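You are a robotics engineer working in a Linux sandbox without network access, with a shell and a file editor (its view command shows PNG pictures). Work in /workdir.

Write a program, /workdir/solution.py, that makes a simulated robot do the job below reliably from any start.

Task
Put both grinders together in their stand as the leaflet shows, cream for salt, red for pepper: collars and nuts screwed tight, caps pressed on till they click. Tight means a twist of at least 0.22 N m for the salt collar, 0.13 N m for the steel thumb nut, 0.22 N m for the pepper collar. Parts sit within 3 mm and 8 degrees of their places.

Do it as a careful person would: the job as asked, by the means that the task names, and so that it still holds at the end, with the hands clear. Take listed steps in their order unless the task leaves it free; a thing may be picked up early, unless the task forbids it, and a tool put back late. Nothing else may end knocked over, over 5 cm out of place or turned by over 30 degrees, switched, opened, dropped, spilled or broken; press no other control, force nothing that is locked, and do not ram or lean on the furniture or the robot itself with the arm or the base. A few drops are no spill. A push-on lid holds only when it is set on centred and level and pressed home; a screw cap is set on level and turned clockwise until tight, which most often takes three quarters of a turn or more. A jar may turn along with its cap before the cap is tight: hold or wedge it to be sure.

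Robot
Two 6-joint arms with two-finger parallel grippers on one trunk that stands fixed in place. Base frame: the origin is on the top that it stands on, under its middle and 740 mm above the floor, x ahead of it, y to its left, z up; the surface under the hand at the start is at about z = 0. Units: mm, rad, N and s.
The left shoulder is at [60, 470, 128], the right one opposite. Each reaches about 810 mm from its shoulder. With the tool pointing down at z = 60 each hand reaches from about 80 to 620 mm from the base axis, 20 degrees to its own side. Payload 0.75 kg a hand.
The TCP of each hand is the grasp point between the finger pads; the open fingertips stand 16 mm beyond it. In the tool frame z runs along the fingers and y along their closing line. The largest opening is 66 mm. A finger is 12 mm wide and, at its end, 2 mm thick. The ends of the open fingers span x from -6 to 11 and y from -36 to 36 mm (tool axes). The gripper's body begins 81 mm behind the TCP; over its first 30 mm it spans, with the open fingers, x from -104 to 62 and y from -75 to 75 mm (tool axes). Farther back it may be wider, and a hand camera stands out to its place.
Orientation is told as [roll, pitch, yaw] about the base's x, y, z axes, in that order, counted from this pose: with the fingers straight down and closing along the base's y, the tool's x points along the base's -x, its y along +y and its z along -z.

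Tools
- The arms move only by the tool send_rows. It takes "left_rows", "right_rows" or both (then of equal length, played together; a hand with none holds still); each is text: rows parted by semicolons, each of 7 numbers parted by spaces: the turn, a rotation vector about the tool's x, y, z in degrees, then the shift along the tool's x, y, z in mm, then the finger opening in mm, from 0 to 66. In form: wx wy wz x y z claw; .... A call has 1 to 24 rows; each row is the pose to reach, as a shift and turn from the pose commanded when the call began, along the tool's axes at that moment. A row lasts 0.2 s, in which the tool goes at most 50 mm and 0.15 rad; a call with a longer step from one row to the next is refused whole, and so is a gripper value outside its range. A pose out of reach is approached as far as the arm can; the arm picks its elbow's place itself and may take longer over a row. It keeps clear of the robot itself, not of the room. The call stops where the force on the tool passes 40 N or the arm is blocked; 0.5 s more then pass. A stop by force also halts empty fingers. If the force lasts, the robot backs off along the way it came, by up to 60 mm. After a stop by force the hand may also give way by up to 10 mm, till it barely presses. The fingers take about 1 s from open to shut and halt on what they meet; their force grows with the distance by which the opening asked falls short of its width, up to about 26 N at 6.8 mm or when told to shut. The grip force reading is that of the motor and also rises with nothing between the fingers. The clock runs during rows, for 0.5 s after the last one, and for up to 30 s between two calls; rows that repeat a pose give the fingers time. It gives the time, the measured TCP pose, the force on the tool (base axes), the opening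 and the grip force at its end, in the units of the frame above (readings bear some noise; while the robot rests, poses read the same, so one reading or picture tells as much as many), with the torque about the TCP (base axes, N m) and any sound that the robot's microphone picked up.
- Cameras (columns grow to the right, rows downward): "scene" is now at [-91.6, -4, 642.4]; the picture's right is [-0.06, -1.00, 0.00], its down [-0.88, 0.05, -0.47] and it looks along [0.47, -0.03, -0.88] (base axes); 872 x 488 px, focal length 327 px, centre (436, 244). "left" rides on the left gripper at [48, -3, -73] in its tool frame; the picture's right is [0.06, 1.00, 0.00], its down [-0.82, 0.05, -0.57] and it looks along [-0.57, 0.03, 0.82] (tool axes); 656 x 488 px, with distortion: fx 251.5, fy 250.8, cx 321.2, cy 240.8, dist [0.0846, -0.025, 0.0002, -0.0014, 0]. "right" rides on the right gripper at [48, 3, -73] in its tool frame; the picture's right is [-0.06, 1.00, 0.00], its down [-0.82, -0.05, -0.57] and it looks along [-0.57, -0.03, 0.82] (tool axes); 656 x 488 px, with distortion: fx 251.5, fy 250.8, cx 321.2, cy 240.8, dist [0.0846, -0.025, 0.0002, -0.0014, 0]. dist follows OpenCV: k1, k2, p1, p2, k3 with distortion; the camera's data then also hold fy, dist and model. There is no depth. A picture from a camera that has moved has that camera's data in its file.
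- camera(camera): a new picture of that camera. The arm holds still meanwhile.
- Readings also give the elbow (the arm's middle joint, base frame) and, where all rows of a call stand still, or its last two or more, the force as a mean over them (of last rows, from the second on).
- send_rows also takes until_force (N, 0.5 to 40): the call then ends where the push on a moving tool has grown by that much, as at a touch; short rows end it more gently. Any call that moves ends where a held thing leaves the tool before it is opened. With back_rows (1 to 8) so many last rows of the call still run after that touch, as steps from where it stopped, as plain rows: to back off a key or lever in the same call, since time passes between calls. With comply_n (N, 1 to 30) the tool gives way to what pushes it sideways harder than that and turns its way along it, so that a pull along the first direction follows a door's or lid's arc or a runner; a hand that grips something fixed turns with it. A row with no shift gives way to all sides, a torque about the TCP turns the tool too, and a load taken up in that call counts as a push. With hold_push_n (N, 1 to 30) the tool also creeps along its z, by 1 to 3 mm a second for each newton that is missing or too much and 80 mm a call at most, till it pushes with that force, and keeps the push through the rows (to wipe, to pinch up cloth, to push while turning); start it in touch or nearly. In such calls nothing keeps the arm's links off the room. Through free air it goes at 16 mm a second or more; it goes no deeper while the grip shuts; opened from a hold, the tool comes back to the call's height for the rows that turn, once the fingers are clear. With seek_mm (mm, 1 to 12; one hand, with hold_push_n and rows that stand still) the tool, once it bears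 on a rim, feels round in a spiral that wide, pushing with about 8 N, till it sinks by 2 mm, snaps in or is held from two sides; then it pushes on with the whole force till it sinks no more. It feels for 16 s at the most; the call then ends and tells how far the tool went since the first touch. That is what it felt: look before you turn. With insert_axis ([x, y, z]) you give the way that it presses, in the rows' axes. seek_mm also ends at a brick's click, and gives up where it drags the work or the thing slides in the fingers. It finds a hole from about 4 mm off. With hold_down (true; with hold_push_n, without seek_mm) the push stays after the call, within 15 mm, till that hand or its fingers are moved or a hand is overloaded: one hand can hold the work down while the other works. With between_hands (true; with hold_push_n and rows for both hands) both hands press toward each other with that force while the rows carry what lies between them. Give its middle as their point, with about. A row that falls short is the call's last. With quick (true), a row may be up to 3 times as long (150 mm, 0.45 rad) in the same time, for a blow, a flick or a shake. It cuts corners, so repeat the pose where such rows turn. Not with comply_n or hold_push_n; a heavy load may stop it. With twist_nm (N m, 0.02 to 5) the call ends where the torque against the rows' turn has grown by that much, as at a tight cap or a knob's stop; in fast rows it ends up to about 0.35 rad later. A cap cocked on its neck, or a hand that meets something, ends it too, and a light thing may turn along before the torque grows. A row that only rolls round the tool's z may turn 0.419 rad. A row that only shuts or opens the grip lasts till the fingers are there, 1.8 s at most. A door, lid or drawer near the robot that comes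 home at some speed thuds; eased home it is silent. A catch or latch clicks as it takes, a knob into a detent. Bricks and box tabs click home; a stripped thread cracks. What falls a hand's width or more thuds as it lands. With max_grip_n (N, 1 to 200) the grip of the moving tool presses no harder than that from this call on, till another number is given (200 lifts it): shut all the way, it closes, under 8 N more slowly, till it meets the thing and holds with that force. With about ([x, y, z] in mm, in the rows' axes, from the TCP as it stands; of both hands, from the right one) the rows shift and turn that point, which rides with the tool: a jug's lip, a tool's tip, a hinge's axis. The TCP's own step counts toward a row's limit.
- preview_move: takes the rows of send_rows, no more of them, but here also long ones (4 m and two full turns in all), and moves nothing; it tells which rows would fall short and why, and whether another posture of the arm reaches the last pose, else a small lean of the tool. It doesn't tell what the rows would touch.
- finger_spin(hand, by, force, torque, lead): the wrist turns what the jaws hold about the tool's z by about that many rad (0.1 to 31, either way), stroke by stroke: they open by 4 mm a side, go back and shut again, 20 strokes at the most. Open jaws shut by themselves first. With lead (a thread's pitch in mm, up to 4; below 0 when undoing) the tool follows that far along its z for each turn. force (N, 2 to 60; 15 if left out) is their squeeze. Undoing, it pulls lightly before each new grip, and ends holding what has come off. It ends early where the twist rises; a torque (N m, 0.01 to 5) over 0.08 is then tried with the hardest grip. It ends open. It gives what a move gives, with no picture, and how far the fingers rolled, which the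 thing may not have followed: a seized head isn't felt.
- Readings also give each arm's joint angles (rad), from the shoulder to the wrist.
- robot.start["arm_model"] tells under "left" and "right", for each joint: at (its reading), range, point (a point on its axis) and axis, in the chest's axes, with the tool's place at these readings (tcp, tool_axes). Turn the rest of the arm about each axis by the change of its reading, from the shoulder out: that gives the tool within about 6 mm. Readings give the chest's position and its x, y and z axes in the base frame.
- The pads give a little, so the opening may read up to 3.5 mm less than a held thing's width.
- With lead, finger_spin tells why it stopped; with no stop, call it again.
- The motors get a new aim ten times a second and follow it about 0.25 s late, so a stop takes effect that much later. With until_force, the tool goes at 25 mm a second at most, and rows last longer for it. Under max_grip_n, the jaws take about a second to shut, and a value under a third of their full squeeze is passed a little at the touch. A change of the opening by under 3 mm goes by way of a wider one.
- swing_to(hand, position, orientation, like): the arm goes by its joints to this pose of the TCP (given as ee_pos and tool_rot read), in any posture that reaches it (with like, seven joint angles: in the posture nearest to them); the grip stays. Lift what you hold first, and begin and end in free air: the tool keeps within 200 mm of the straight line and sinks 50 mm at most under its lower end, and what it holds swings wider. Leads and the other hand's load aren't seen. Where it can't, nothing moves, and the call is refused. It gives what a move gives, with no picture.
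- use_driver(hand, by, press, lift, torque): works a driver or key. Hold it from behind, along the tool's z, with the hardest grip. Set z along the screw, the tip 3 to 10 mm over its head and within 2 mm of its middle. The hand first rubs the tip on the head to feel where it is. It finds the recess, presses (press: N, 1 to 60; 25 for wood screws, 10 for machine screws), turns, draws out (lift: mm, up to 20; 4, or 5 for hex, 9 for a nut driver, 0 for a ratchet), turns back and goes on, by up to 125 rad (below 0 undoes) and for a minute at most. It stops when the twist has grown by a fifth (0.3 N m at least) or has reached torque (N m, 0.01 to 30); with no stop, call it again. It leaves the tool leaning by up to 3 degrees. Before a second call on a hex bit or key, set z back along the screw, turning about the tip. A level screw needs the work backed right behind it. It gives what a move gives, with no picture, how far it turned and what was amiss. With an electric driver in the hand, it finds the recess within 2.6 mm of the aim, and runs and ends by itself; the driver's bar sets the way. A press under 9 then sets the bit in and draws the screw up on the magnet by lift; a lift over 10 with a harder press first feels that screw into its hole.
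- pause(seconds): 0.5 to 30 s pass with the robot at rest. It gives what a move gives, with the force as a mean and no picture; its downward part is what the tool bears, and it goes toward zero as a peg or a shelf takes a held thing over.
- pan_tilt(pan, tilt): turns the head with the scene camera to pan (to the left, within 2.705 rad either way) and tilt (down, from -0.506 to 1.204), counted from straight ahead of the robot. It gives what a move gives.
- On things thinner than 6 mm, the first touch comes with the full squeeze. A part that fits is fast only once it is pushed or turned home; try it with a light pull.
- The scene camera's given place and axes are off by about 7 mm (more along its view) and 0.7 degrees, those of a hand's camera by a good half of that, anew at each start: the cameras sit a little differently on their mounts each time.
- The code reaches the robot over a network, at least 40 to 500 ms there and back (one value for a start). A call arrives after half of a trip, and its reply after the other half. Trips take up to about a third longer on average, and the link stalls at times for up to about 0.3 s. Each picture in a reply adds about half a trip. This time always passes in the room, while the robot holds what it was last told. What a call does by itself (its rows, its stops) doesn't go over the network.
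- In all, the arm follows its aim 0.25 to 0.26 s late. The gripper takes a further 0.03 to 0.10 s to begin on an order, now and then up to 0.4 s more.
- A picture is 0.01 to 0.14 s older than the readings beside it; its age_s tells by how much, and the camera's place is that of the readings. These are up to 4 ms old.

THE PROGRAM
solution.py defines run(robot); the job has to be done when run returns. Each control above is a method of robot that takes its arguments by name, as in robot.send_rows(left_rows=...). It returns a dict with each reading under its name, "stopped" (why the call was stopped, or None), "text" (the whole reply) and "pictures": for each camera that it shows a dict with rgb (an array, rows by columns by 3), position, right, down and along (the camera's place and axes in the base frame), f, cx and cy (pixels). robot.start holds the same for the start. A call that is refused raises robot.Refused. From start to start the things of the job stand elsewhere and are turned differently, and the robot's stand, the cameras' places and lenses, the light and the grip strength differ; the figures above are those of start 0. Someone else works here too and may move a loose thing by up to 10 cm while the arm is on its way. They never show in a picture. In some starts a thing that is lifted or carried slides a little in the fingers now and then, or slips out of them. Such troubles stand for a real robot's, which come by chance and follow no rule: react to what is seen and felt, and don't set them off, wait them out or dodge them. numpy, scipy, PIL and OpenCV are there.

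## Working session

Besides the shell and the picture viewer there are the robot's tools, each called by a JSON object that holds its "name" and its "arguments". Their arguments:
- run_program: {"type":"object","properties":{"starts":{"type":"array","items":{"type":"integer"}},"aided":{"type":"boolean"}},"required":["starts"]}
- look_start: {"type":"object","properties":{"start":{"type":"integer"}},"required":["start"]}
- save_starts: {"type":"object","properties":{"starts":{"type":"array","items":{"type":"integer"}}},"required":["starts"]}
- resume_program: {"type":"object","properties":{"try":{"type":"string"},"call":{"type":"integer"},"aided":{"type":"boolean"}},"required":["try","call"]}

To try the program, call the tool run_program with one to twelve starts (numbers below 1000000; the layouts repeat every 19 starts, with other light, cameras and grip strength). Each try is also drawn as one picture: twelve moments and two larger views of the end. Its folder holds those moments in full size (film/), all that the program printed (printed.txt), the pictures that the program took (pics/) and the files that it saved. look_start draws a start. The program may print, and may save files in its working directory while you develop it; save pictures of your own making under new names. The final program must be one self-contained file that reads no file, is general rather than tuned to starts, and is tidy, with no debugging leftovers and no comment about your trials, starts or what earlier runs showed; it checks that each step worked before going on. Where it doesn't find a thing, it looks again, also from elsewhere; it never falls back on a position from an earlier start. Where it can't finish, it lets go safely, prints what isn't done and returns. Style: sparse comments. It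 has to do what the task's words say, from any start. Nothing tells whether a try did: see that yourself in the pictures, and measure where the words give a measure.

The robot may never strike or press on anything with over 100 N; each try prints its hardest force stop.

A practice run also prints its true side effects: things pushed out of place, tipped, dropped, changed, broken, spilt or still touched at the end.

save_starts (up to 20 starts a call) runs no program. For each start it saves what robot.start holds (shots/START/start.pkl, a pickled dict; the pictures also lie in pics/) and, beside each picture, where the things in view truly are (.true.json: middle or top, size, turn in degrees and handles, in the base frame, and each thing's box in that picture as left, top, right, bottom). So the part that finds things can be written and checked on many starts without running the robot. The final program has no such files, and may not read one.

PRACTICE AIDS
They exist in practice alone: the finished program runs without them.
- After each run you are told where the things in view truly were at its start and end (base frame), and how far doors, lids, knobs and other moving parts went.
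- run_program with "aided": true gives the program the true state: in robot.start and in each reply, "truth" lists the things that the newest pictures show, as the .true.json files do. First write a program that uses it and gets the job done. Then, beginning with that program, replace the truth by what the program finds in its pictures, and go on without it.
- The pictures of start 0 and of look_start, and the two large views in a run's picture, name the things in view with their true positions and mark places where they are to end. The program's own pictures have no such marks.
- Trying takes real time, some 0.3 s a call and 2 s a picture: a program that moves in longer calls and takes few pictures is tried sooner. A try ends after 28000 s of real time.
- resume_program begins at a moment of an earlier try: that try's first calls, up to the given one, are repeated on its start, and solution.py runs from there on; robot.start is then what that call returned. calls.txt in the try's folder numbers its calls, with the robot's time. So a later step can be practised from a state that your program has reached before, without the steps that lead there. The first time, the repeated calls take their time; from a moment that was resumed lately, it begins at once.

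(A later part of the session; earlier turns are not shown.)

View /workdir/pics/a.png

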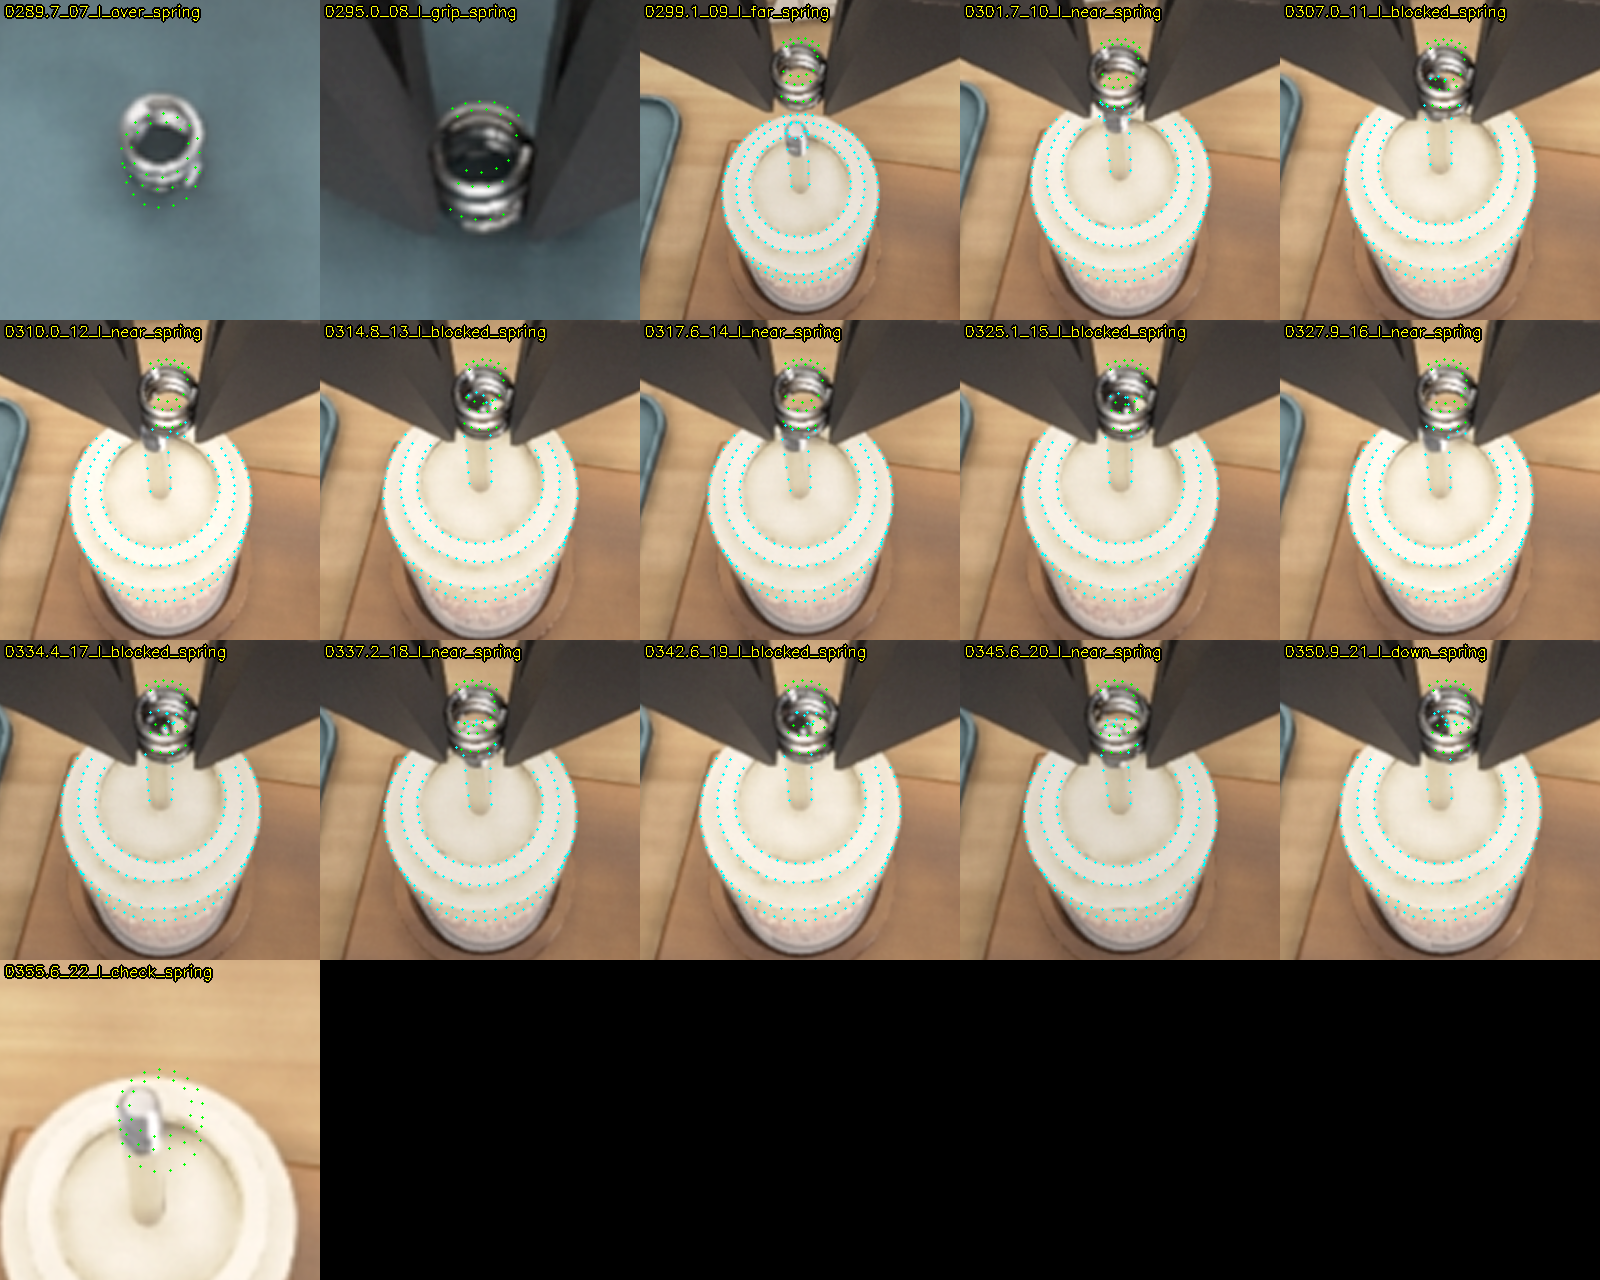

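```bash
cd /workdir && ls . src dev runs && wc -l src/* dev/*.py && cat src/a_vision.py
```

```text
.:
__pycache__
dev
pics
runs
shots
solution.py
src
start0

dev:
ba.py
ba2.py
build.sh
e1.py
e2.py
e3.py
fing.py
fing2.py
fric.py
geo.py
kin.py
kin2.py
lib0.py
poses0.pkl
poses1.pkl
poses2.pkl
res.sh
resume.txt
sheet.py
sn.py
stiff.py
tail.py
tv.py
v0.py
x1.py
x2.py
x3.py
x4.py

runs:
002_start1
003_start2
004_start9
005_start1
005_start17
005_start9
006_start9
007_start1
007_start17
007_start9
008_start12
008_start2
008_start5
008_start9
009_start5
010_start5
011_start5
012_start5
013_start5
014_start5

src:
a_vision.py
b_arm.py
c_job.py
  375 src/a_vision.py
  242 src/b_arm.py
  305 src/c_job.py
   55 dev/ba.py
   71 dev/ba2.py
   34 dev/e1.py
   32 dev/e2.py
   33 dev/e3.py
   19 dev/fing.py
   59 dev/fing2.py
   17 dev/fric.py
   90 dev/geo.py
   24 dev/kin.py
   37 dev/kin2.py
   40 dev/lib0.py
   19 dev/sheet.py
   23 dev/sn.py
   22 dev/stiff.py
   48 dev/tail.py
   26 dev/tv.py
   46 dev/v0.py
    7 dev/x1.py
    9 dev/x2.py
   14 dev/x3.py
    8 dev/x4.py
 1655 total
"""Assembles the salt and the pepper grinder in their stand, in the leaflet's order.

Every part is a body of revolution, so it is found and measured by fitting its outline to the
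hand cameras' pictures. The same fits calibrate the arms, whose readings are some degrees off.
Units: mm, rad, N. Poses are 4 x 4 matrices in the base frame.
"""
import cv2
import numpy as np
from scipy.optimize import linear_sum_assignment
from scipy.spatial.transform import Rotation

cv2.setNumThreads(1)
X, Y, Z = np.eye(3)
DOWN = np.diag([-1., 1, -1])
norm = np.linalg.norm

# Edge circles (radius, height) and solid tubes (inner radius, outer radius, bottom, top).
SHAPES = {
    'well': ([(32.9, 12), (32.8, 29.5), (26.9, 28), (26.9, 12.3)], [(27, 32.8, 12, 29.5)]),
    'jar': ([(26, .8), (26, 59.5), (16.8, 77.8)], [(0, 26, 0, 59.5), (0, 16.8, 59.5, 78)]),
    'seal': ([(24.4, 3.5), (18.1, 3.3)], [(18.1, 24.4, 0, 3.5)]),
    'collar': ([(25.3, 0), (25.4, 16.2), (20.5, 20.5), (16.3, 20.3), (2.2, 60.8)],
               [(0, 25.35, 0, 16.2), (16.3, 20.5, 16.2, 20.4), (0, 2.85, 16.2, 60.8)]),
    'spring': ([(5.6, 1), (5.6, 9), (4.1, 9.5)], [(4.1, 5.7, 0, 9.6)]),
    'ring': ([(14.9, 0), (15, 12.6), (9.1, 12.2)], [(9.1, 15, 0, 12.6)]),
    'cone': ([(8.6, 13.4), (3.8, 13.2)], [(3.8, 8.6, 7, 13.4)]),
    'head': ([(25.35, 0), (24.7, 30.4), (16.3, 34), (14.2, 34), (3.2, 29.8)],
             [(3.2, 25.35, 0, 30), (14.2, 16.3, 30, 34)]),
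    'washer': ([(8.9, 3.8), (3.7, 3.8)], [(3.7, 8.9, 0, 3.9)]),
    'nut': ([(10.5, .5), (10.4, 10.1), (3.15, 10.2)], [(3.15, 10.3, 0, 10.2)]),
    'cap': ([(20.4, 0), (20.5, 19.7)], [(0, 20.5, 0, 19.7), (0, 18.7, 19.7, 22.3)]),
}
# Hues as log(red / green), log(blue / green), and how far they may stray.
HUES = {'cream': (.08, -.17, .3), 'red': (1., -.15, .5), 'orange': (.8, -.8, .45), 'grey': (.02, 0, .3),
        'wood': (.42, -.4, .33), 'salt': (.2, -.07, .3), 'pepper': (.08, -.1, .35)}

# Given place and axes of each hand's camera in its tool frame.
MOUNTS = {'left': ([48, -3, -73], [[.058, -.8167, -.5742], [.9983, .0475, .0334], [0, -.5751, .8181]]),
          'right': ([48, 3, -72.3], [[-.0608, -.8166, -.574], [.9981, -.0498, -.0349], [0, -.575, .8181]])}
# Corners of a finger in the tool frame, y counted from half the opening; the first two are its tip.
FINGER = np.array([[8.16, .23, 17.52], [-1.79, -.14, 16.47], [-24.4, 6.24, -44.53], [-26, 8, -56], [0, 60, -70],
                   [28, 60, -42], [28, 22, -42], [17.95, 24.97, -34.6]])
TIP = 17.


def turn(vector):
    return cv2.Rodrigues(np.asarray(vector, float))[0]


def turn_of(R):
    return Rotation.from_matrix(R).as_rotvec()


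def pose(position=(0, 0, 0), R=np.eye(3)):
    T = np.eye(4)
    T[:3, :3], T[:3, 3] = R, position
    return T


def inverse(T):
    return pose(-T[:3, :3].T @ T[:3, 3], T[:3, :3].T)


def apply(T, points):
    return points @ T[:3, :3].T + T[:3, 3]


def gap(T, origin):
    """Shift and turn, in base axes, that lead from origin to T."""
    return np.r_[T[:3, 3] - origin[:3, 3], turn_of(T[:3, :3] @ origin[:3, :3].T)]


def moved(T, step):
    return pose(T[:3, 3] + step[:3], turn(step[3:]) @ T[:3, :3])


def shifted(T, shift):
    return pose(T[:3, 3] + shift, T[:3, :3])


def grid(*axes):
    return np.stack(np.meshgrid(*axes, indexing='ij'), -1).reshape(-1, len(axes)).astype(float)


def span(reach, step):
    n = int(round(reach / step))
    return np.arange(-n, n + 1) * step


class Body:
    """A part: the middle of its foot and its axis."""

    def __init__(self, kind, hue, at=(0, 0, 0), axis=Z):
        self.kind, self.hue, self.at, self.axis = kind, hue, np.array(at, float), np.array(axis, float)
        self.circles, self.tubes = SHAPES[kind]
        self.radius = max(tube[1] for tube in self.tubes)
        self.height = max(tube[3] for tube in self.tubes)

    def copy(self, at=None, axis=None):
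        return Body(self.kind, self.hue, self.at if at is None else at, self.axis if axis is None else axis)

    def carried(self, T):
        return self.copy(apply(T, self.at), T[:3, :3] @ self.axis)

    def point(self, height):
        return self.at + height * self.axis

    def spokes(self, angles):
        u = np.cross(self.axis, X if abs(self.axis[0]) < .9 else Y)
        u /= norm(u)
        return np.outer(np.cos(angles), u) + np.outer(np.sin(angles), np.cross(self.axis, u))


def hidden(points, eye, bodies):
    """Which points a body screens from the eye."""
    out = np.zeros(len(points), bool)
    rays = eye - points
    for body in bodies:
        rel = points - body.at
        z, dz = rel @ body.axis, rays @ body.axis
        dz = np.where(abs(dz) < 1e-6, 1e-6, dz)
        r, dr = rel - np.outer(z, body.axis), rays - np.outer(dz, body.axis)
        a, b, c = (dr * dr).sum(1) + 1e-9, (r * dr).sum(1), (r * r).sum(1)
        for inner, outer, bottom, top in body.tubes:
            ta, tb = (bottom + .4 - z) / dz, (top - .4 - z) / dz
            t0, t1 = np.maximum(np.minimum(ta, tb), 0), np.minimum(np.maximum(ta, tb), 1)
            near, first, last = ((a * t + 2 * b) * t + c for t in (np.clip(-b / a, t0, t1), t0, t1))
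            out |= (t1 > t0) & (near < (outer - .4) ** 2) & (np.maximum(first, last) > (inner and inner + .4) ** 2)
    return out


class View:
    """A picture with the pose of its camera."""

    def __init__(self, picture):
        self.given = pose(picture['position'],
                          Rotation.from_matrix(np.c_[picture['right'], picture['down'], picture['along']]).as_matrix())
        self.T = self.given
        self.focal = np.array([picture['f'], picture.get('fy', picture['f'])])
        self.centre = np.array([picture['cx'], picture['cy']])
        self.lens = picture.get('dist', np.zeros(5))[:4]
        self.image = cv2.GaussianBlur(picture['rgb'], (0, 0), .6)
        self.mask = np.ones(self.image.shape[:2], np.uint8)
        self.mask[5:-5, 5:-5] = 0
        soft = cv2.GaussianBlur(picture['rgb'].astype(np.float32), (0, 0), 1.1)
        gx, gy = cv2.Sobel(soft, -1, 1, 0, scale=1 / 8), cv2.Sobel(soft, -1, 0, 1, scale=1 / 8)
        xx, yy, xy = (gx * gx).sum(2), (gy * gy).sum(2), (gx * gy).sum(2)
        self.grain = max(float(np.sqrt(np.median(xx + yy))), .6)
        # Direction of the edges as a doubled angle, its length saturating with contrast.
        self.flow = (np.dstack([xx - yy, 2 * xy]) / (xx + yy + (4 * self.grain) ** 2)[..., None] * 127 + 128).astype(np.uint8)

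    @property
    def eye(self):
        return self.T[:3, 3]

    def pixels(self, local):
        z = np.maximum(local[..., 2], 1)
        x, y = local[..., 0] / z, local[..., 1] / z
        k1, k2, p1, p2 = self.lens
        rr = np.minimum(x * x + y * y, 2.8)
        bulge = 1 + rr * (k1 + rr * k2)
        return np.stack([x * bulge + 2 * p1 * x * y + p2 * (rr + 2 * x * x),
                         y * bulge + 2 * p2 * x * y + p1 * (rr + 2 * y * y)], -1) * self.focal + self.centre

    def project(self, points):
        return self.pixels((points - self.eye) @ self.T[:3, :3])

    def shows(self, uv):
        uv = np.clip(uv, 0, np.array(self.mask.shape[::-1]) - 1).astype(int)
        return self.mask[uv[..., 1], uv[..., 0]] == 0

    def sample(self, uv, image=None):
        """Values at a two-dimensional array of pixels."""
        image = self.image if image is None else image
        return cv2.remap(image, uv.astype(np.float32), None, cv2.INTER_LINEAR, borderMode=cv2.BORDER_REPLICATE).astype(np.float32)

    def mask_fingers(self, mount, opening):
        cover = np.zeros_like(self.mask)
        for side in (-1, 1):
            corners = (FINGER + Y * opening / 2) * [1, side, 1]
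            rim = np.concatenate([np.linspace(a, b, 8) for a, b in zip(corners, np.roll(corners, -1, 0))])
            cv2.fillPoly(cover, [self.pixels(apply(inverse(mount), rim)).round().astype(np.int32)], 1)
        self.mask |= cv2.dilate(cover, np.ones((7, 7), np.uint8))
        self.mask[380:] = 1

    def outline(self, bodies, others=(), pitch=3., clip=True):
        """Visible edge points of the bodies and the edges' directions there."""
        points, tangents = [], []
        for body in bodies:
            sight = self.eye - body.point(body.height / 2)
            density = self.focal[0] / norm(sight) / pitch
            for radius, height in body.circles:
                n = int(np.clip(2 * np.pi * radius * density, 8, 240 / pitch))
                spokes = body.spokes(np.arange(n) * 2 * np.pi / n)
                points.append(body.point(height) + radius * spokes)
                tangents.append(np.cross(body.axis, spokes))
            aside = sight - (sight @ body.axis) * body.axis
            far = norm(aside)
            for _, radius, bottom, top in body.tubes:
                n = min(int((top - bottom - 2) * density * far / norm(sight)), 20)
                if far > 1.3 * radius and n > 1:
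                    for side in (-1, 1):
                        spoke = turn(body.axis * side * np.arccos(radius / far)) @ aside / far
                        points.append(body.at + radius * spoke + np.outer(np.linspace(bottom + 1, top - 1, n), body.axis))
                        tangents.append(np.tile(body.axis, (n, 1)))
        points, tangents = np.concatenate(points), np.concatenate(tangents)
        keep = ~hidden(points, self.eye, [*bodies, *others])
        if clip:
            keep &= self.shows(self.project(points))
        return points[keep], tangents[keep]

    def normals(self, points, tangents):
        uv = self.project(points)
        along = self.project(points + .05 * tangents) - uv
        along /= norm(along, axis=1)[:, None] + 1e-9
        return uv, along, along[:, ::-1] * [1, -1]

    def agreement(self, points, tangents, shifts):
        """For each shift of the points: how well the picture's edges follow them, and how many show."""
        if not len(points):
            return np.zeros((2, len(shifts)))
        nx, ny = self.normals(points, tangents)[2].T
        R = self.T[:3, :3]
        uv = self.pixels(((points - self.eye) @ R).astype(np.float32) + (shifts @ R).astype(np.float32)[:, None])
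        flow, seen = (self.sample(uv, self.flow) - 127.5) / 127, self.shows(uv)
        return np.array([((flow[..., 0] * (nx * nx - ny * ny) + flow[..., 1] * 2 * nx * ny) * seen).sum(1), seen.sum(1)])

    def edges(self, points, tangents, reach):
        """Pixels from each point to the edge beside it, that edge's weight, and pixels per mm."""
        uv, along, across = self.normals(points, tangents)
        steps = np.arange(-reach - 1.5, reach + 1.6, .5)
        line = uv[:, None] + steps[:, None] * across[:, None]
        profile = sum(self.sample(line + k * along[:, None]) for k in (-1.2, 0, 1.2)) / 3
        slope, steps = norm(profile[:, 4:] - profile[:, :-4], axis=2) / 2, steps[2:-2]
        peaks = (slope[:, 1:-1] >= slope[:, :-2]) & (slope[:, 1:-1] > slope[:, 2:])
        k = np.argmax(peaks * np.sqrt(slope[:, 1:-1]) * np.exp(-(steps[1:-1] / reach) ** 2), 1) + 1
        a, b, c = (slope[np.arange(len(k)), k + i] for i in (-1, 0, 1))
        offset = steps[k] + np.clip(.25 * (a - c) / np.minimum(a - 2 * b + c, -1e-6), -.5, .5)
        rate = np.stack([((self.project(points + .05 * e) - uv) * across).sum(1) / .05 for e in (X, Y, Z)], 1)
        return offset, np.clip(b / self.grain / 6 - .2, 0, 1) * peaks.any(1), rate

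    def colour(self, body):
        """Median colour of the body's widest upper face, or None where it is out of sight."""
        inner, outer, _, top = max(body.tubes, key=lambda tube: tube[1])
        inner = max([inner] + [tube[1] for tube in body.tubes if tube[3] > top and tube[1] < outer - 3])
        spokes = body.spokes(np.arange(24) * np.pi / 12)
        uv = self.project(body.point(top) + (inner + outer) / 2 * spokes)
        uv = uv[self.shows(uv)]
        return np.median(self.sample(uv[None])[0], 0) + 4 if len(uv) > 3 else None


def off_colour(views, body):
    """0 where the body shows its own hue, growing with the difference."""
    colours = [c for c in (view.colour(body) for view in views) if c is not None]
    if not colours:
        return 1.
    r, g, b = np.median(colours, 0)
    red, blue, slack = HUES[body.hue]
    return max(np.hypot(np.log(r / g) - red, np.log(b / g) - blue) / slack - 1, 0)


def match(views, bodies, shifts, others=(), pitch=4.):
    """Score, up to 1, of the bodies at each of these shifts."""
    total = sum(view.agreement(*view.outline(bodies, others, pitch, clip=False), shifts) for view in views)
    return total[0] / (np.maximum(total[1], .6 * total[1].max()) + 8)


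def fit(views, bodies, spread, lean=1e-4, others=(), reaches=(3, 2, 2, 1.5, 1.5), start=np.zeros(3)):
    """Moves the bodies as one onto the pictures' edges, starting from the shift `start`.

    spread (mm, three values or a covariance) and lean (rad) tell how far they may be off.
    Returns the new bodies, the share of their outline that was found, and the information on the shift.
    """
    prior = np.eye(6) / lean ** 2
    prior[:3, :3] = np.linalg.inv(spread) if np.ndim(spread) == 2 else np.diag(1. / np.square(spread))
    pivot = bodies[0].point(bodies[0].height / 2)
    state, found, H = np.r_[start, 0, 0, 0.], 0., np.zeros((6, 6))

    def placed():
        T = moved(pose(pivot), state) @ pose(-pivot)
        return [body.carried(T) for body in bodies]

    for reach in reaches:
        rows = []
        for view in views:
            points, tangents = view.outline(placed(), others)
            if len(points):
                offset, weight, rate = view.edges(points, tangents, reach)
                rows.append(np.c_[offset, weight, rate, np.cross(points - pivot - state[:3], rate)])
        if not rows:
            return bodies, 0., H[:3, :3]
        rows = np.concatenate(rows)
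        offset, weight, A, step = rows[:, 0], rows[:, 1], rows[:, 2:], np.zeros(6)
        for _ in range(3):
            w = weight / (1 + ((offset - A @ step) / (reach / 3)) ** 2)
            H = A.T @ (A * w[:, None])
            step = np.linalg.solve(H + prior, A.T @ (w * offset) - prior @ state)
        state = state + step
        found = (weight * np.exp(-.5 * ((offset - A @ step) / .7) ** 2)).sum() / (len(rows) + 6)
    return placed(), found, H[:3, :3]


def sight(views, body, reach, depth=0., others=()):
    """Looks for the body within reach of where it is thought to be; returns it, its score and information."""
    step = float(np.clip(reach / 10, 1, 2))
    shifts = grid(span(reach, step), span(reach, step), [-depth, 0, depth] if depth > 3 else [0])
    start = shifts[np.argmax(match(views, [body], shifts, others))]
    (body,), score, information = fit(views, [body], (reach, reach, max(depth, .2)), others=others, start=start)
    return body, score - off_colour(views, body), information


def search(views, body, low, high, levels, others=(), count=4):
    """The likeliest places of the body within a rectangle, best first, as (score, body)."""
    step = 1.5 if body.radius < 12 else 2.5
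    shifts = grid(span(21, step), span(21, step), [0])
    peaks = []
    for at in grid(*(np.arange(a + 20, b + 20, 42) for a, b in zip(low, high)), levels):
        near = [view for view in views if view.shows(view.project(at + grid([-20, 20], [-20, 20], [0]))).any()]
        if near:
            scores = match(near, [body.copy(at)], shifts, pitch=5)
            peak = body.copy(at + shifts[scores.argmax()])
            if all(norm((peak.at - other.at)[:2]) > .8 * (body.radius + other.radius) for other in others):
                peaks.append((scores.max() - off_colour(near, peak), peak))
    found = []
    for _, peak in sorted(peaks, key=lambda item: -item[0]):
        if all(norm((peak.at - other.at)[:2]) > body.radius for _, other in found):
            (peak,), score, _ = fit(views, [peak], (3, 3, 8), others=others)
            found.append((score - off_colour(views, peak), peak))
            if len(found) == count:
                break
    return sorted(found, key=lambda item: -item[0])


def find_mount(view, mount, opening):
    """The camera's true pose in the tool frame, from the edges of the fingers in its picture."""
    points, tangents, dark = [], [], []
    for side in (-1, 1):
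        corners = (FINGER + Y * opening / 2) * [1, side, 1]
        for a, b, shares in ((0, 1, np.linspace(.2, .8, 8)), (1, 2, np.linspace(.05, .9, 30)), (0, 7, np.linspace(.05, .85, 20))):
            edge = corners[b] - corners[a]
            points += [corners[a] + share * edge for share in shares]
            tangents += [edge / norm(edge)] * len(shares)
            dark += [side if b == 7 else -side] * len(shares)
    points, tangents = np.array(points), np.array(tangents)
    view.T = mount
    light, across = np.log(view.image.sum(2, dtype=np.float32) + 30), 1.5 * view.normals(points, tangents)[2]
    shifts = grid(span(9, .75), span(9, .75), span(10.5, .75))
    uv = view.project(points - shifts[:, None])
    contrast = (view.sample(uv + across, light) - view.sample(uv - across, light)) * dark
    state = np.r_[shifts[np.clip(contrast, -.3, .3).mean(1).argmax()], 0, 0, 0]
    prior = np.diag([1 / 3 ** 2] * 3 + [1 / .004 ** 2] * 3)
    for reach in (3, 2, 2, 1.5, 1.5):
        view.T = moved(mount, state)
        offset, weight, rate = view.edges(points, tangents, reach)
        A = -np.c_[rate, np.cross(points - view.eye, rate)]
        w = 4 * weight / (1 + (4 * offset / reach) ** 2)
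        state = state + np.linalg.solve(A.T @ (A * w[:, None]) + prior, A.T @ (w * offset) - prior @ state)
    return moved(mount, state), np.mean((abs(offset) < .8) & (weight > .3))


def identify(views, bodies, low, high, levels, others=(), least=.3):
    """Searches for several bodies at once, so that each place goes to the one that fits it best."""
    places, table = [], {}
    for i, body in enumerate(bodies):
        for score, found in search(views, body, low, high, levels, others):
            j = next((j for j, place in enumerate(places) if norm((place.at - found.at)[:2]) < .8 * (place.radius + found.radius)), len(places))
            if j == len(places):
                places.append(found)
            if score > table.get((i, j), (least,))[0]:
                table[i, j] = score, found
    gains = np.zeros((len(bodies), len(places)))
    for key, (score, _) in table.items():
        gains[key] = score - least
    chosen = dict(zip(*linear_sum_assignment(gains, maximize=True)))
    return [table.get((i, chosen.get(i)), (0, None)) for i in range(len(bodies))]
```

```bash
cd /workdir && cat src/b_arm.py
```

```text
class Failed(Exception):
    """A step could not be done."""


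def upright(position, yaw=0.):
    return pose(position, turn(Z * yaw) @ DOWN)


def yaw_of(T):
    return float(np.arctan2(-T[1, 0], -T[0, 0]))


class Arm:
    """One arm, moved in true coordinates."""

    JOINTS = [0, 1, 3, 4, 5, 6]
    PLAY = np.array([2, 9, 5, 1.5, 2, 2]) * 1e-3    # a joint trails its command by this much
    SLACK = np.array([3, 4, 1, .7, .7, 5]) * 1e-3     # least move worth turning a joint round for
    GIVE = np.array([0, 2.5, 2.5, 10, 0, 0]) * 1e-3   # rad per N m
    # Spread of the errors: joint zeros, bending, tool shift and turn, base shift.
    DOUBT = np.r_[.015, [.03] * 5, .003, .003, .02, .02, [.7] * 3, [.005] * 3, [1.5] * 3]

    def __init__(self, robot, name):
        self.robot, self.name, self.side = robot, name, 1 if name == 'left' else -1
        model, chest = robot.start['arm_model'][name], np.array(robot.start['chest position'])
        self.zero = np.array(model['at'])[self.JOINTS]
        self.limits = np.array(model['range'])[self.JOINTS]
        self.axes = np.array([axis / norm(axis) for axis in np.array(model['axis'])[self.JOINTS]])
        self.points = np.array(model['point'])[self.JOINTS] + chest
        self.rest = pose(model['tcp'] + chest, Rotation.from_matrix(np.array(model['tool_axes']).T).as_matrix())
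        self.given_mount = self.mount = pose(MOUNTS[name][0], Rotation.from_matrix(MOUNTS[name][1]).as_matrix())
        self.error = np.zeros(len(self.DOUBT))
        self.bias = np.zeros(6)
        self.adrift = True
        self.way = np.ones(6)
        self.opening = 66.
        self.held = None
        self.read(robot.start)
        self.command = self.q.copy()

    def chain(self, q):
        """Joint axes, points on them and the tool's pose at these joint angles."""
        T, axes, points = np.eye(4), [], []
        for axis, point, angle in zip(self.axes, self.points, q - self.zero):
            axes.append(T[:3, :3] @ axis)
            points.append(apply(T, point))
            R = turn(axis * angle)
            T = T @ pose(point - R @ point, R)
        return np.array(axes), np.array(points), T @ self.rest

    def jacobian(self, q, at):
        axes, points, _ = self.chain(q)
        return np.r_[np.cross(axes, at - points).T, axes.T]

    def moments(self, q):
        """Rough moment of the arm's weight about each joint, in N m."""
        axes, points, T = self.chain(q)
        masses = np.array([(points[1] + points[2]) / 2, (points[2] + points[4]) / 2, .55 * points[4] + .45 * T[:3, 3]])
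        weights = np.array([[0, 0, 0], [8, 7, 9], [0, 7, 9], [0, 0, 9], [0, 0, 9], [0, 0, 0]]) * 1e-3
        return (np.cross(masses - points[:, None], -Z) * axes[:, None] * weights[..., None]).sum((1, 2))

    def true(self, q):
        """Where the tool truly is when the joints read q."""
        e = self.error
        T = self.chain(q + e[:6] + np.r_[0, e[6:10], 0] * self.moments(q))[2]
        return shifted(T @ pose(e[10:13], turn(e[13:16])), e[16:])

    def joints(self, reading):
        q = self.angles.copy()
        for _ in range(3):
            T = self.chain(q)[2]
            q += np.linalg.solve(self.jacobian(q, T[:3, 3]), gap(reading, T))
        return q

    def solve(self, goal, q, free=np.ones(6, bool), rounds=2):
        """Joint readings for this tool pose; with joints kept still, it leans about the fingertips or the held part's foot."""
        q, weights = q.copy(), np.array([1, 1, 1, 10, 10, 10])
        tips = pose((2, 0, TIP) if self.held is None else self.held.at)
        for _ in range(rounds):
            T = self.true(q) @ tips
            J = self.jacobian(q, T[:3, 3])[:, free]
            q[free] += np.clip(np.linalg.lstsq(J * weights[:, None], gap(goal @ tips, T) * weights, rcond=None)[0], -.5, .5)
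        return q

    def read(self, reply):
        self.angles = np.array(reply[self.name + '_joint angles'])[self.JOINTS]
        R = Rotation.from_euler('xyz', reply[self.name + '_tool_rot']).as_matrix() @ DOWN
        self.q = self.joints(pose(reply[self.name + '_ee_pos'], R))
        self.width = reply[self.name + '_grip_width']
        self.force = np.array(reply[self.name + '_ft_force'])
        self.torque = np.array(reply[self.name + '_torque'])
        return reply

    @property
    def T(self):
        return self.true(self.q)

    def look(self):
        view = View(self.robot.camera(camera=self.name)['pictures'][self.name])
        self.q = view.q = self.joints(view.given @ inverse(self.given_mount))
        view.arm = self
        view.mask_fingers(self.mount, self.width)
        view.T = self.T @ self.mount
        return view

    def lag(self, q, way):
        return self.GIVE * self.moments(q) - self.PLAY * way + self.bias

    def send(self, commands, **options):
        """Plays joint commands as rows."""
        for first in range(0, len(commands), 24):
            origin, rows = inverse(self.chain(self.command)[2]), []
            for self.command in commands[first:first + 24]:
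                step = origin @ self.chain(self.command)[2]
                rows.append(' '.join(f'{v:.4f}' for v in (*np.degrees(turn_of(step[:3, :3])), *step[:3, 3], self.opening)))
            reply = self.read(self.robot.send_rows(**{self.name + '_rows': '; '.join(rows)}, **options))
            trace(self, 'send', len(rows), reply['stopped'])  # D
            if reply['stopped']:
                self.command, self.adrift = self.q - self.lag(self.q, 0), True
                break
        return reply

    def go(self, *goals, step=34., free=None, **options):
        """Moves along straight lines through these poses, leading each joint by its play."""
        T, q, path = self.T, self.q, []
        for goal in goals:
            way = gap(goal, T)
            n = int(np.ceil(max(norm(way[:3]) / step, norm(way[3:]) / .115, 1e-6)))
            shares = list(np.arange(1, n + 1) / n)
            moving = np.ones(6, bool) if free is None else np.isin(np.arange(6), free)
            if goal is goals[-1]:
                if norm(way[:3]) > 8 * n:
                    shares[-1:] = 1 - .4 / n, 1 - .12 / n, 1
                if free is None:
                    moving[:2] = abs(self.solve(goal, q) - q)[:2] > self.SLACK[:2]
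            for share in shares:
                q = self.solve(moved(T, share * way), q, moving)
                path.append(q)
            T = goal
        before = stands = self.q
        command, commands = self.command, []
        rest = np.clip(self.q - self.command - self.lag(self.q, self.way), -.008, .008)
        for q in path:
            onward = (q - stands) * self.way > 0
            turns = abs(q - stands) > np.where(onward, 3e-4, self.SLACK)
            rest *= np.where(turns, onward * np.exp(-abs(q - stands) / .15), 1)
            self.way = np.where(turns, np.sign(q - stands), self.way)
            stands = np.where(turns, q, stands)
            command = np.where(turns, q - self.lag(q, self.way) - rest, command)
            commands.append(command)
        reply = self.send(commands, **options)
        note('  go', gap(self.T, goals[-1]) * [1, 1, 1, 57, 57, 57], 'dq', (self.q - stands) * 1e3, 'F', self.force, len(commands), reply['stopped'] or '')  # D
        if self.held is not None and self.width < self.span - 4:
            raise Failed('slipped')
        if not reply['stopped']:
            self.bias += .15 * np.clip(self.q - stands, -.008, .008) * (abs(stands - before) > .06)
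        return reply

    def swing(self, goal, lead=1):
        """Goes by the joints, which also tells the exact command again."""
        q = self.solve(goal, self.q, rounds=10)
        self.way = np.where(q > self.q, 1., -1.)
        self.command, self.adrift = q - self.lag(q, lead * self.way), False
        T = self.chain(self.command)[2]
        self.read(self.robot.swing_to(hand=self.name, position=T[:3, 3].tolist(),
                                      orientation=Rotation.from_matrix(T[:3, :3] @ DOWN).as_euler('xyz').tolist()))
        trace(self, 'swing', 0, None)  # D

    def roll(self, angle, step, **options):
        """Turns about the tool's z alone; positive is clockwise from above."""
        n = int(np.ceil(abs(angle) / step))
        rows = '; '.join(f'0 0 {np.degrees(angle) * (i + 1) / n:.3f} 0 0 0 {self.opening:.1f}' for i in range(n))
        reply = self.read(self.robot.send_rows(**{self.name + '_rows': rows}, **options))
        sense = np.sign(self.axes[5] @ self.rest[:3, 2]) * np.sign(angle)
        self.command, self.way[5] = self.command + np.eye(6)[5] * sense * abs(angle), sense
        self.adrift |= bool(options)
        return reply

    def relax(self):
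        """Takes the load off and learns the command again."""
        self.swing(self.T, 0)

    def take(self, part):
        self.held, self.span = part.carried(inverse(self.T)), self.width

    def grip(self, opening, **options):
        self.opening = float(np.clip(opening, 0, 66))
        return self.send([self.command], **options)

    def reaches(self, *goals):
        origin, rows, q = inverse(self.chain(self.command)[2]), [], self.q
        for goal in goals:
            q = self.solve(goal, q, rounds=8)
            if norm(gap(goal, self.true(q))[:3]) > 1 or (q < self.limits[:, 0] + .03).any() or (q > self.limits[:, 1] - .03).any():
                return False
            step = origin @ self.chain(q)[2]
            rows.append(' '.join(f'{v:.3f}' for v in (*np.degrees(turn_of(step[:3, :3])), *step[:3, 3], self.opening)))
        text = self.robot.preview_move(**{self.name + '_rows': '; '.join(rows)})['text']
        if 'fall short' in text: note('preview', goals[-1][:3, 3], yaw_of(goals[-1]), text[28:200])  # D
        return 'fall short' not in text


def calibrate(arms, views, marks):
    """Fits the arms' errors and the landmarks' places to what the views show."""
    n = len(Arm.DOUBT)
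    first = np.array([mark.at[:2] for mark in marks]).ravel()
    prior = 1 / np.r_[np.tile(Arm.DOUBT, len(arms)), [12.] * len(first)] ** 2
    for reach, depth in ((36, 14), (8, 3), (3, 1.5), (2, 1)):
        sightings = []
        for view in views:
            for i, mark in enumerate(marks):
                middle = mark.point(mark.height / 2)
                if norm(middle - view.eye) < 340 and view.shows(view.project(middle)):
                    seen, score, information = sight([view], mark, reach, depth, [m for m in marks if m is not mark])
                    if score > .4:
                        R, ray = view.T[:3, :3], (middle - view.eye) / norm(middle - view.eye)
                        spread = np.linalg.inv(information + 1e-3 * np.eye(3)) + .04 * np.eye(3) + 2 * np.outer(ray, ray)
                        sightings.append((view, i, apply(inverse(view.T), seen.point(mark.height / 2)), R.T @ np.linalg.inv(spread) @ R))
        for scale in (100, 30, 10, 5, 3, 3)[0 if depth > 3 else 2:]:
            state = np.r_[np.concatenate([arm.error for arm in arms]), np.array([mark.at[:2] for mark in marks]).ravel() - first]
            H, b, misses = np.diag(prior), -prior * state, []
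            for view, i, local, weight in sightings:
                arm, point, R = view.arm, apply(view.T, local), view.T[:3, :3]
                tool, J, k = view.T @ inverse(arm.mount), arm.jacobian(view.q, point)[:3], arms.index(arm) * n
                A = np.zeros((3, len(prior)))
                A[:, k:k + n] = np.c_[J, J[:, 1:5] * arm.moments(view.q)[1:5], tool[:3, :3],
                                      np.cross(tool[:3, :3].T, point - tool[:3, 3]).T, np.eye(3)]
                A[:2, len(arms) * n + 2 * i:][:, :2] = -np.eye(2)
                miss, W = marks[i].point(marks[i].height / 2) - point, R @ weight @ R.T
                misses.append(np.sqrt(miss @ W @ miss))
                W = W / (1 + (misses[-1] / scale) ** 2)
                H, b = H + A.T @ W @ A, b + A.T @ W @ miss
            step = np.linalg.solve(H, b)
            for k, arm in enumerate(arms):
                arm.error = arm.error + step[k * n:k * n + n]
            for mark, shift in zip(marks, step[len(arms) * n:].reshape(-1, 2)):
                mark.at[:2] += shift
            for view in views:
                view.T = view.arm.true(view.q) @ view.arm.mount
    return [[miss for miss, sighting in zip(misses, sightings) if sighting[0].arm is arm] for arm in arms]
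```

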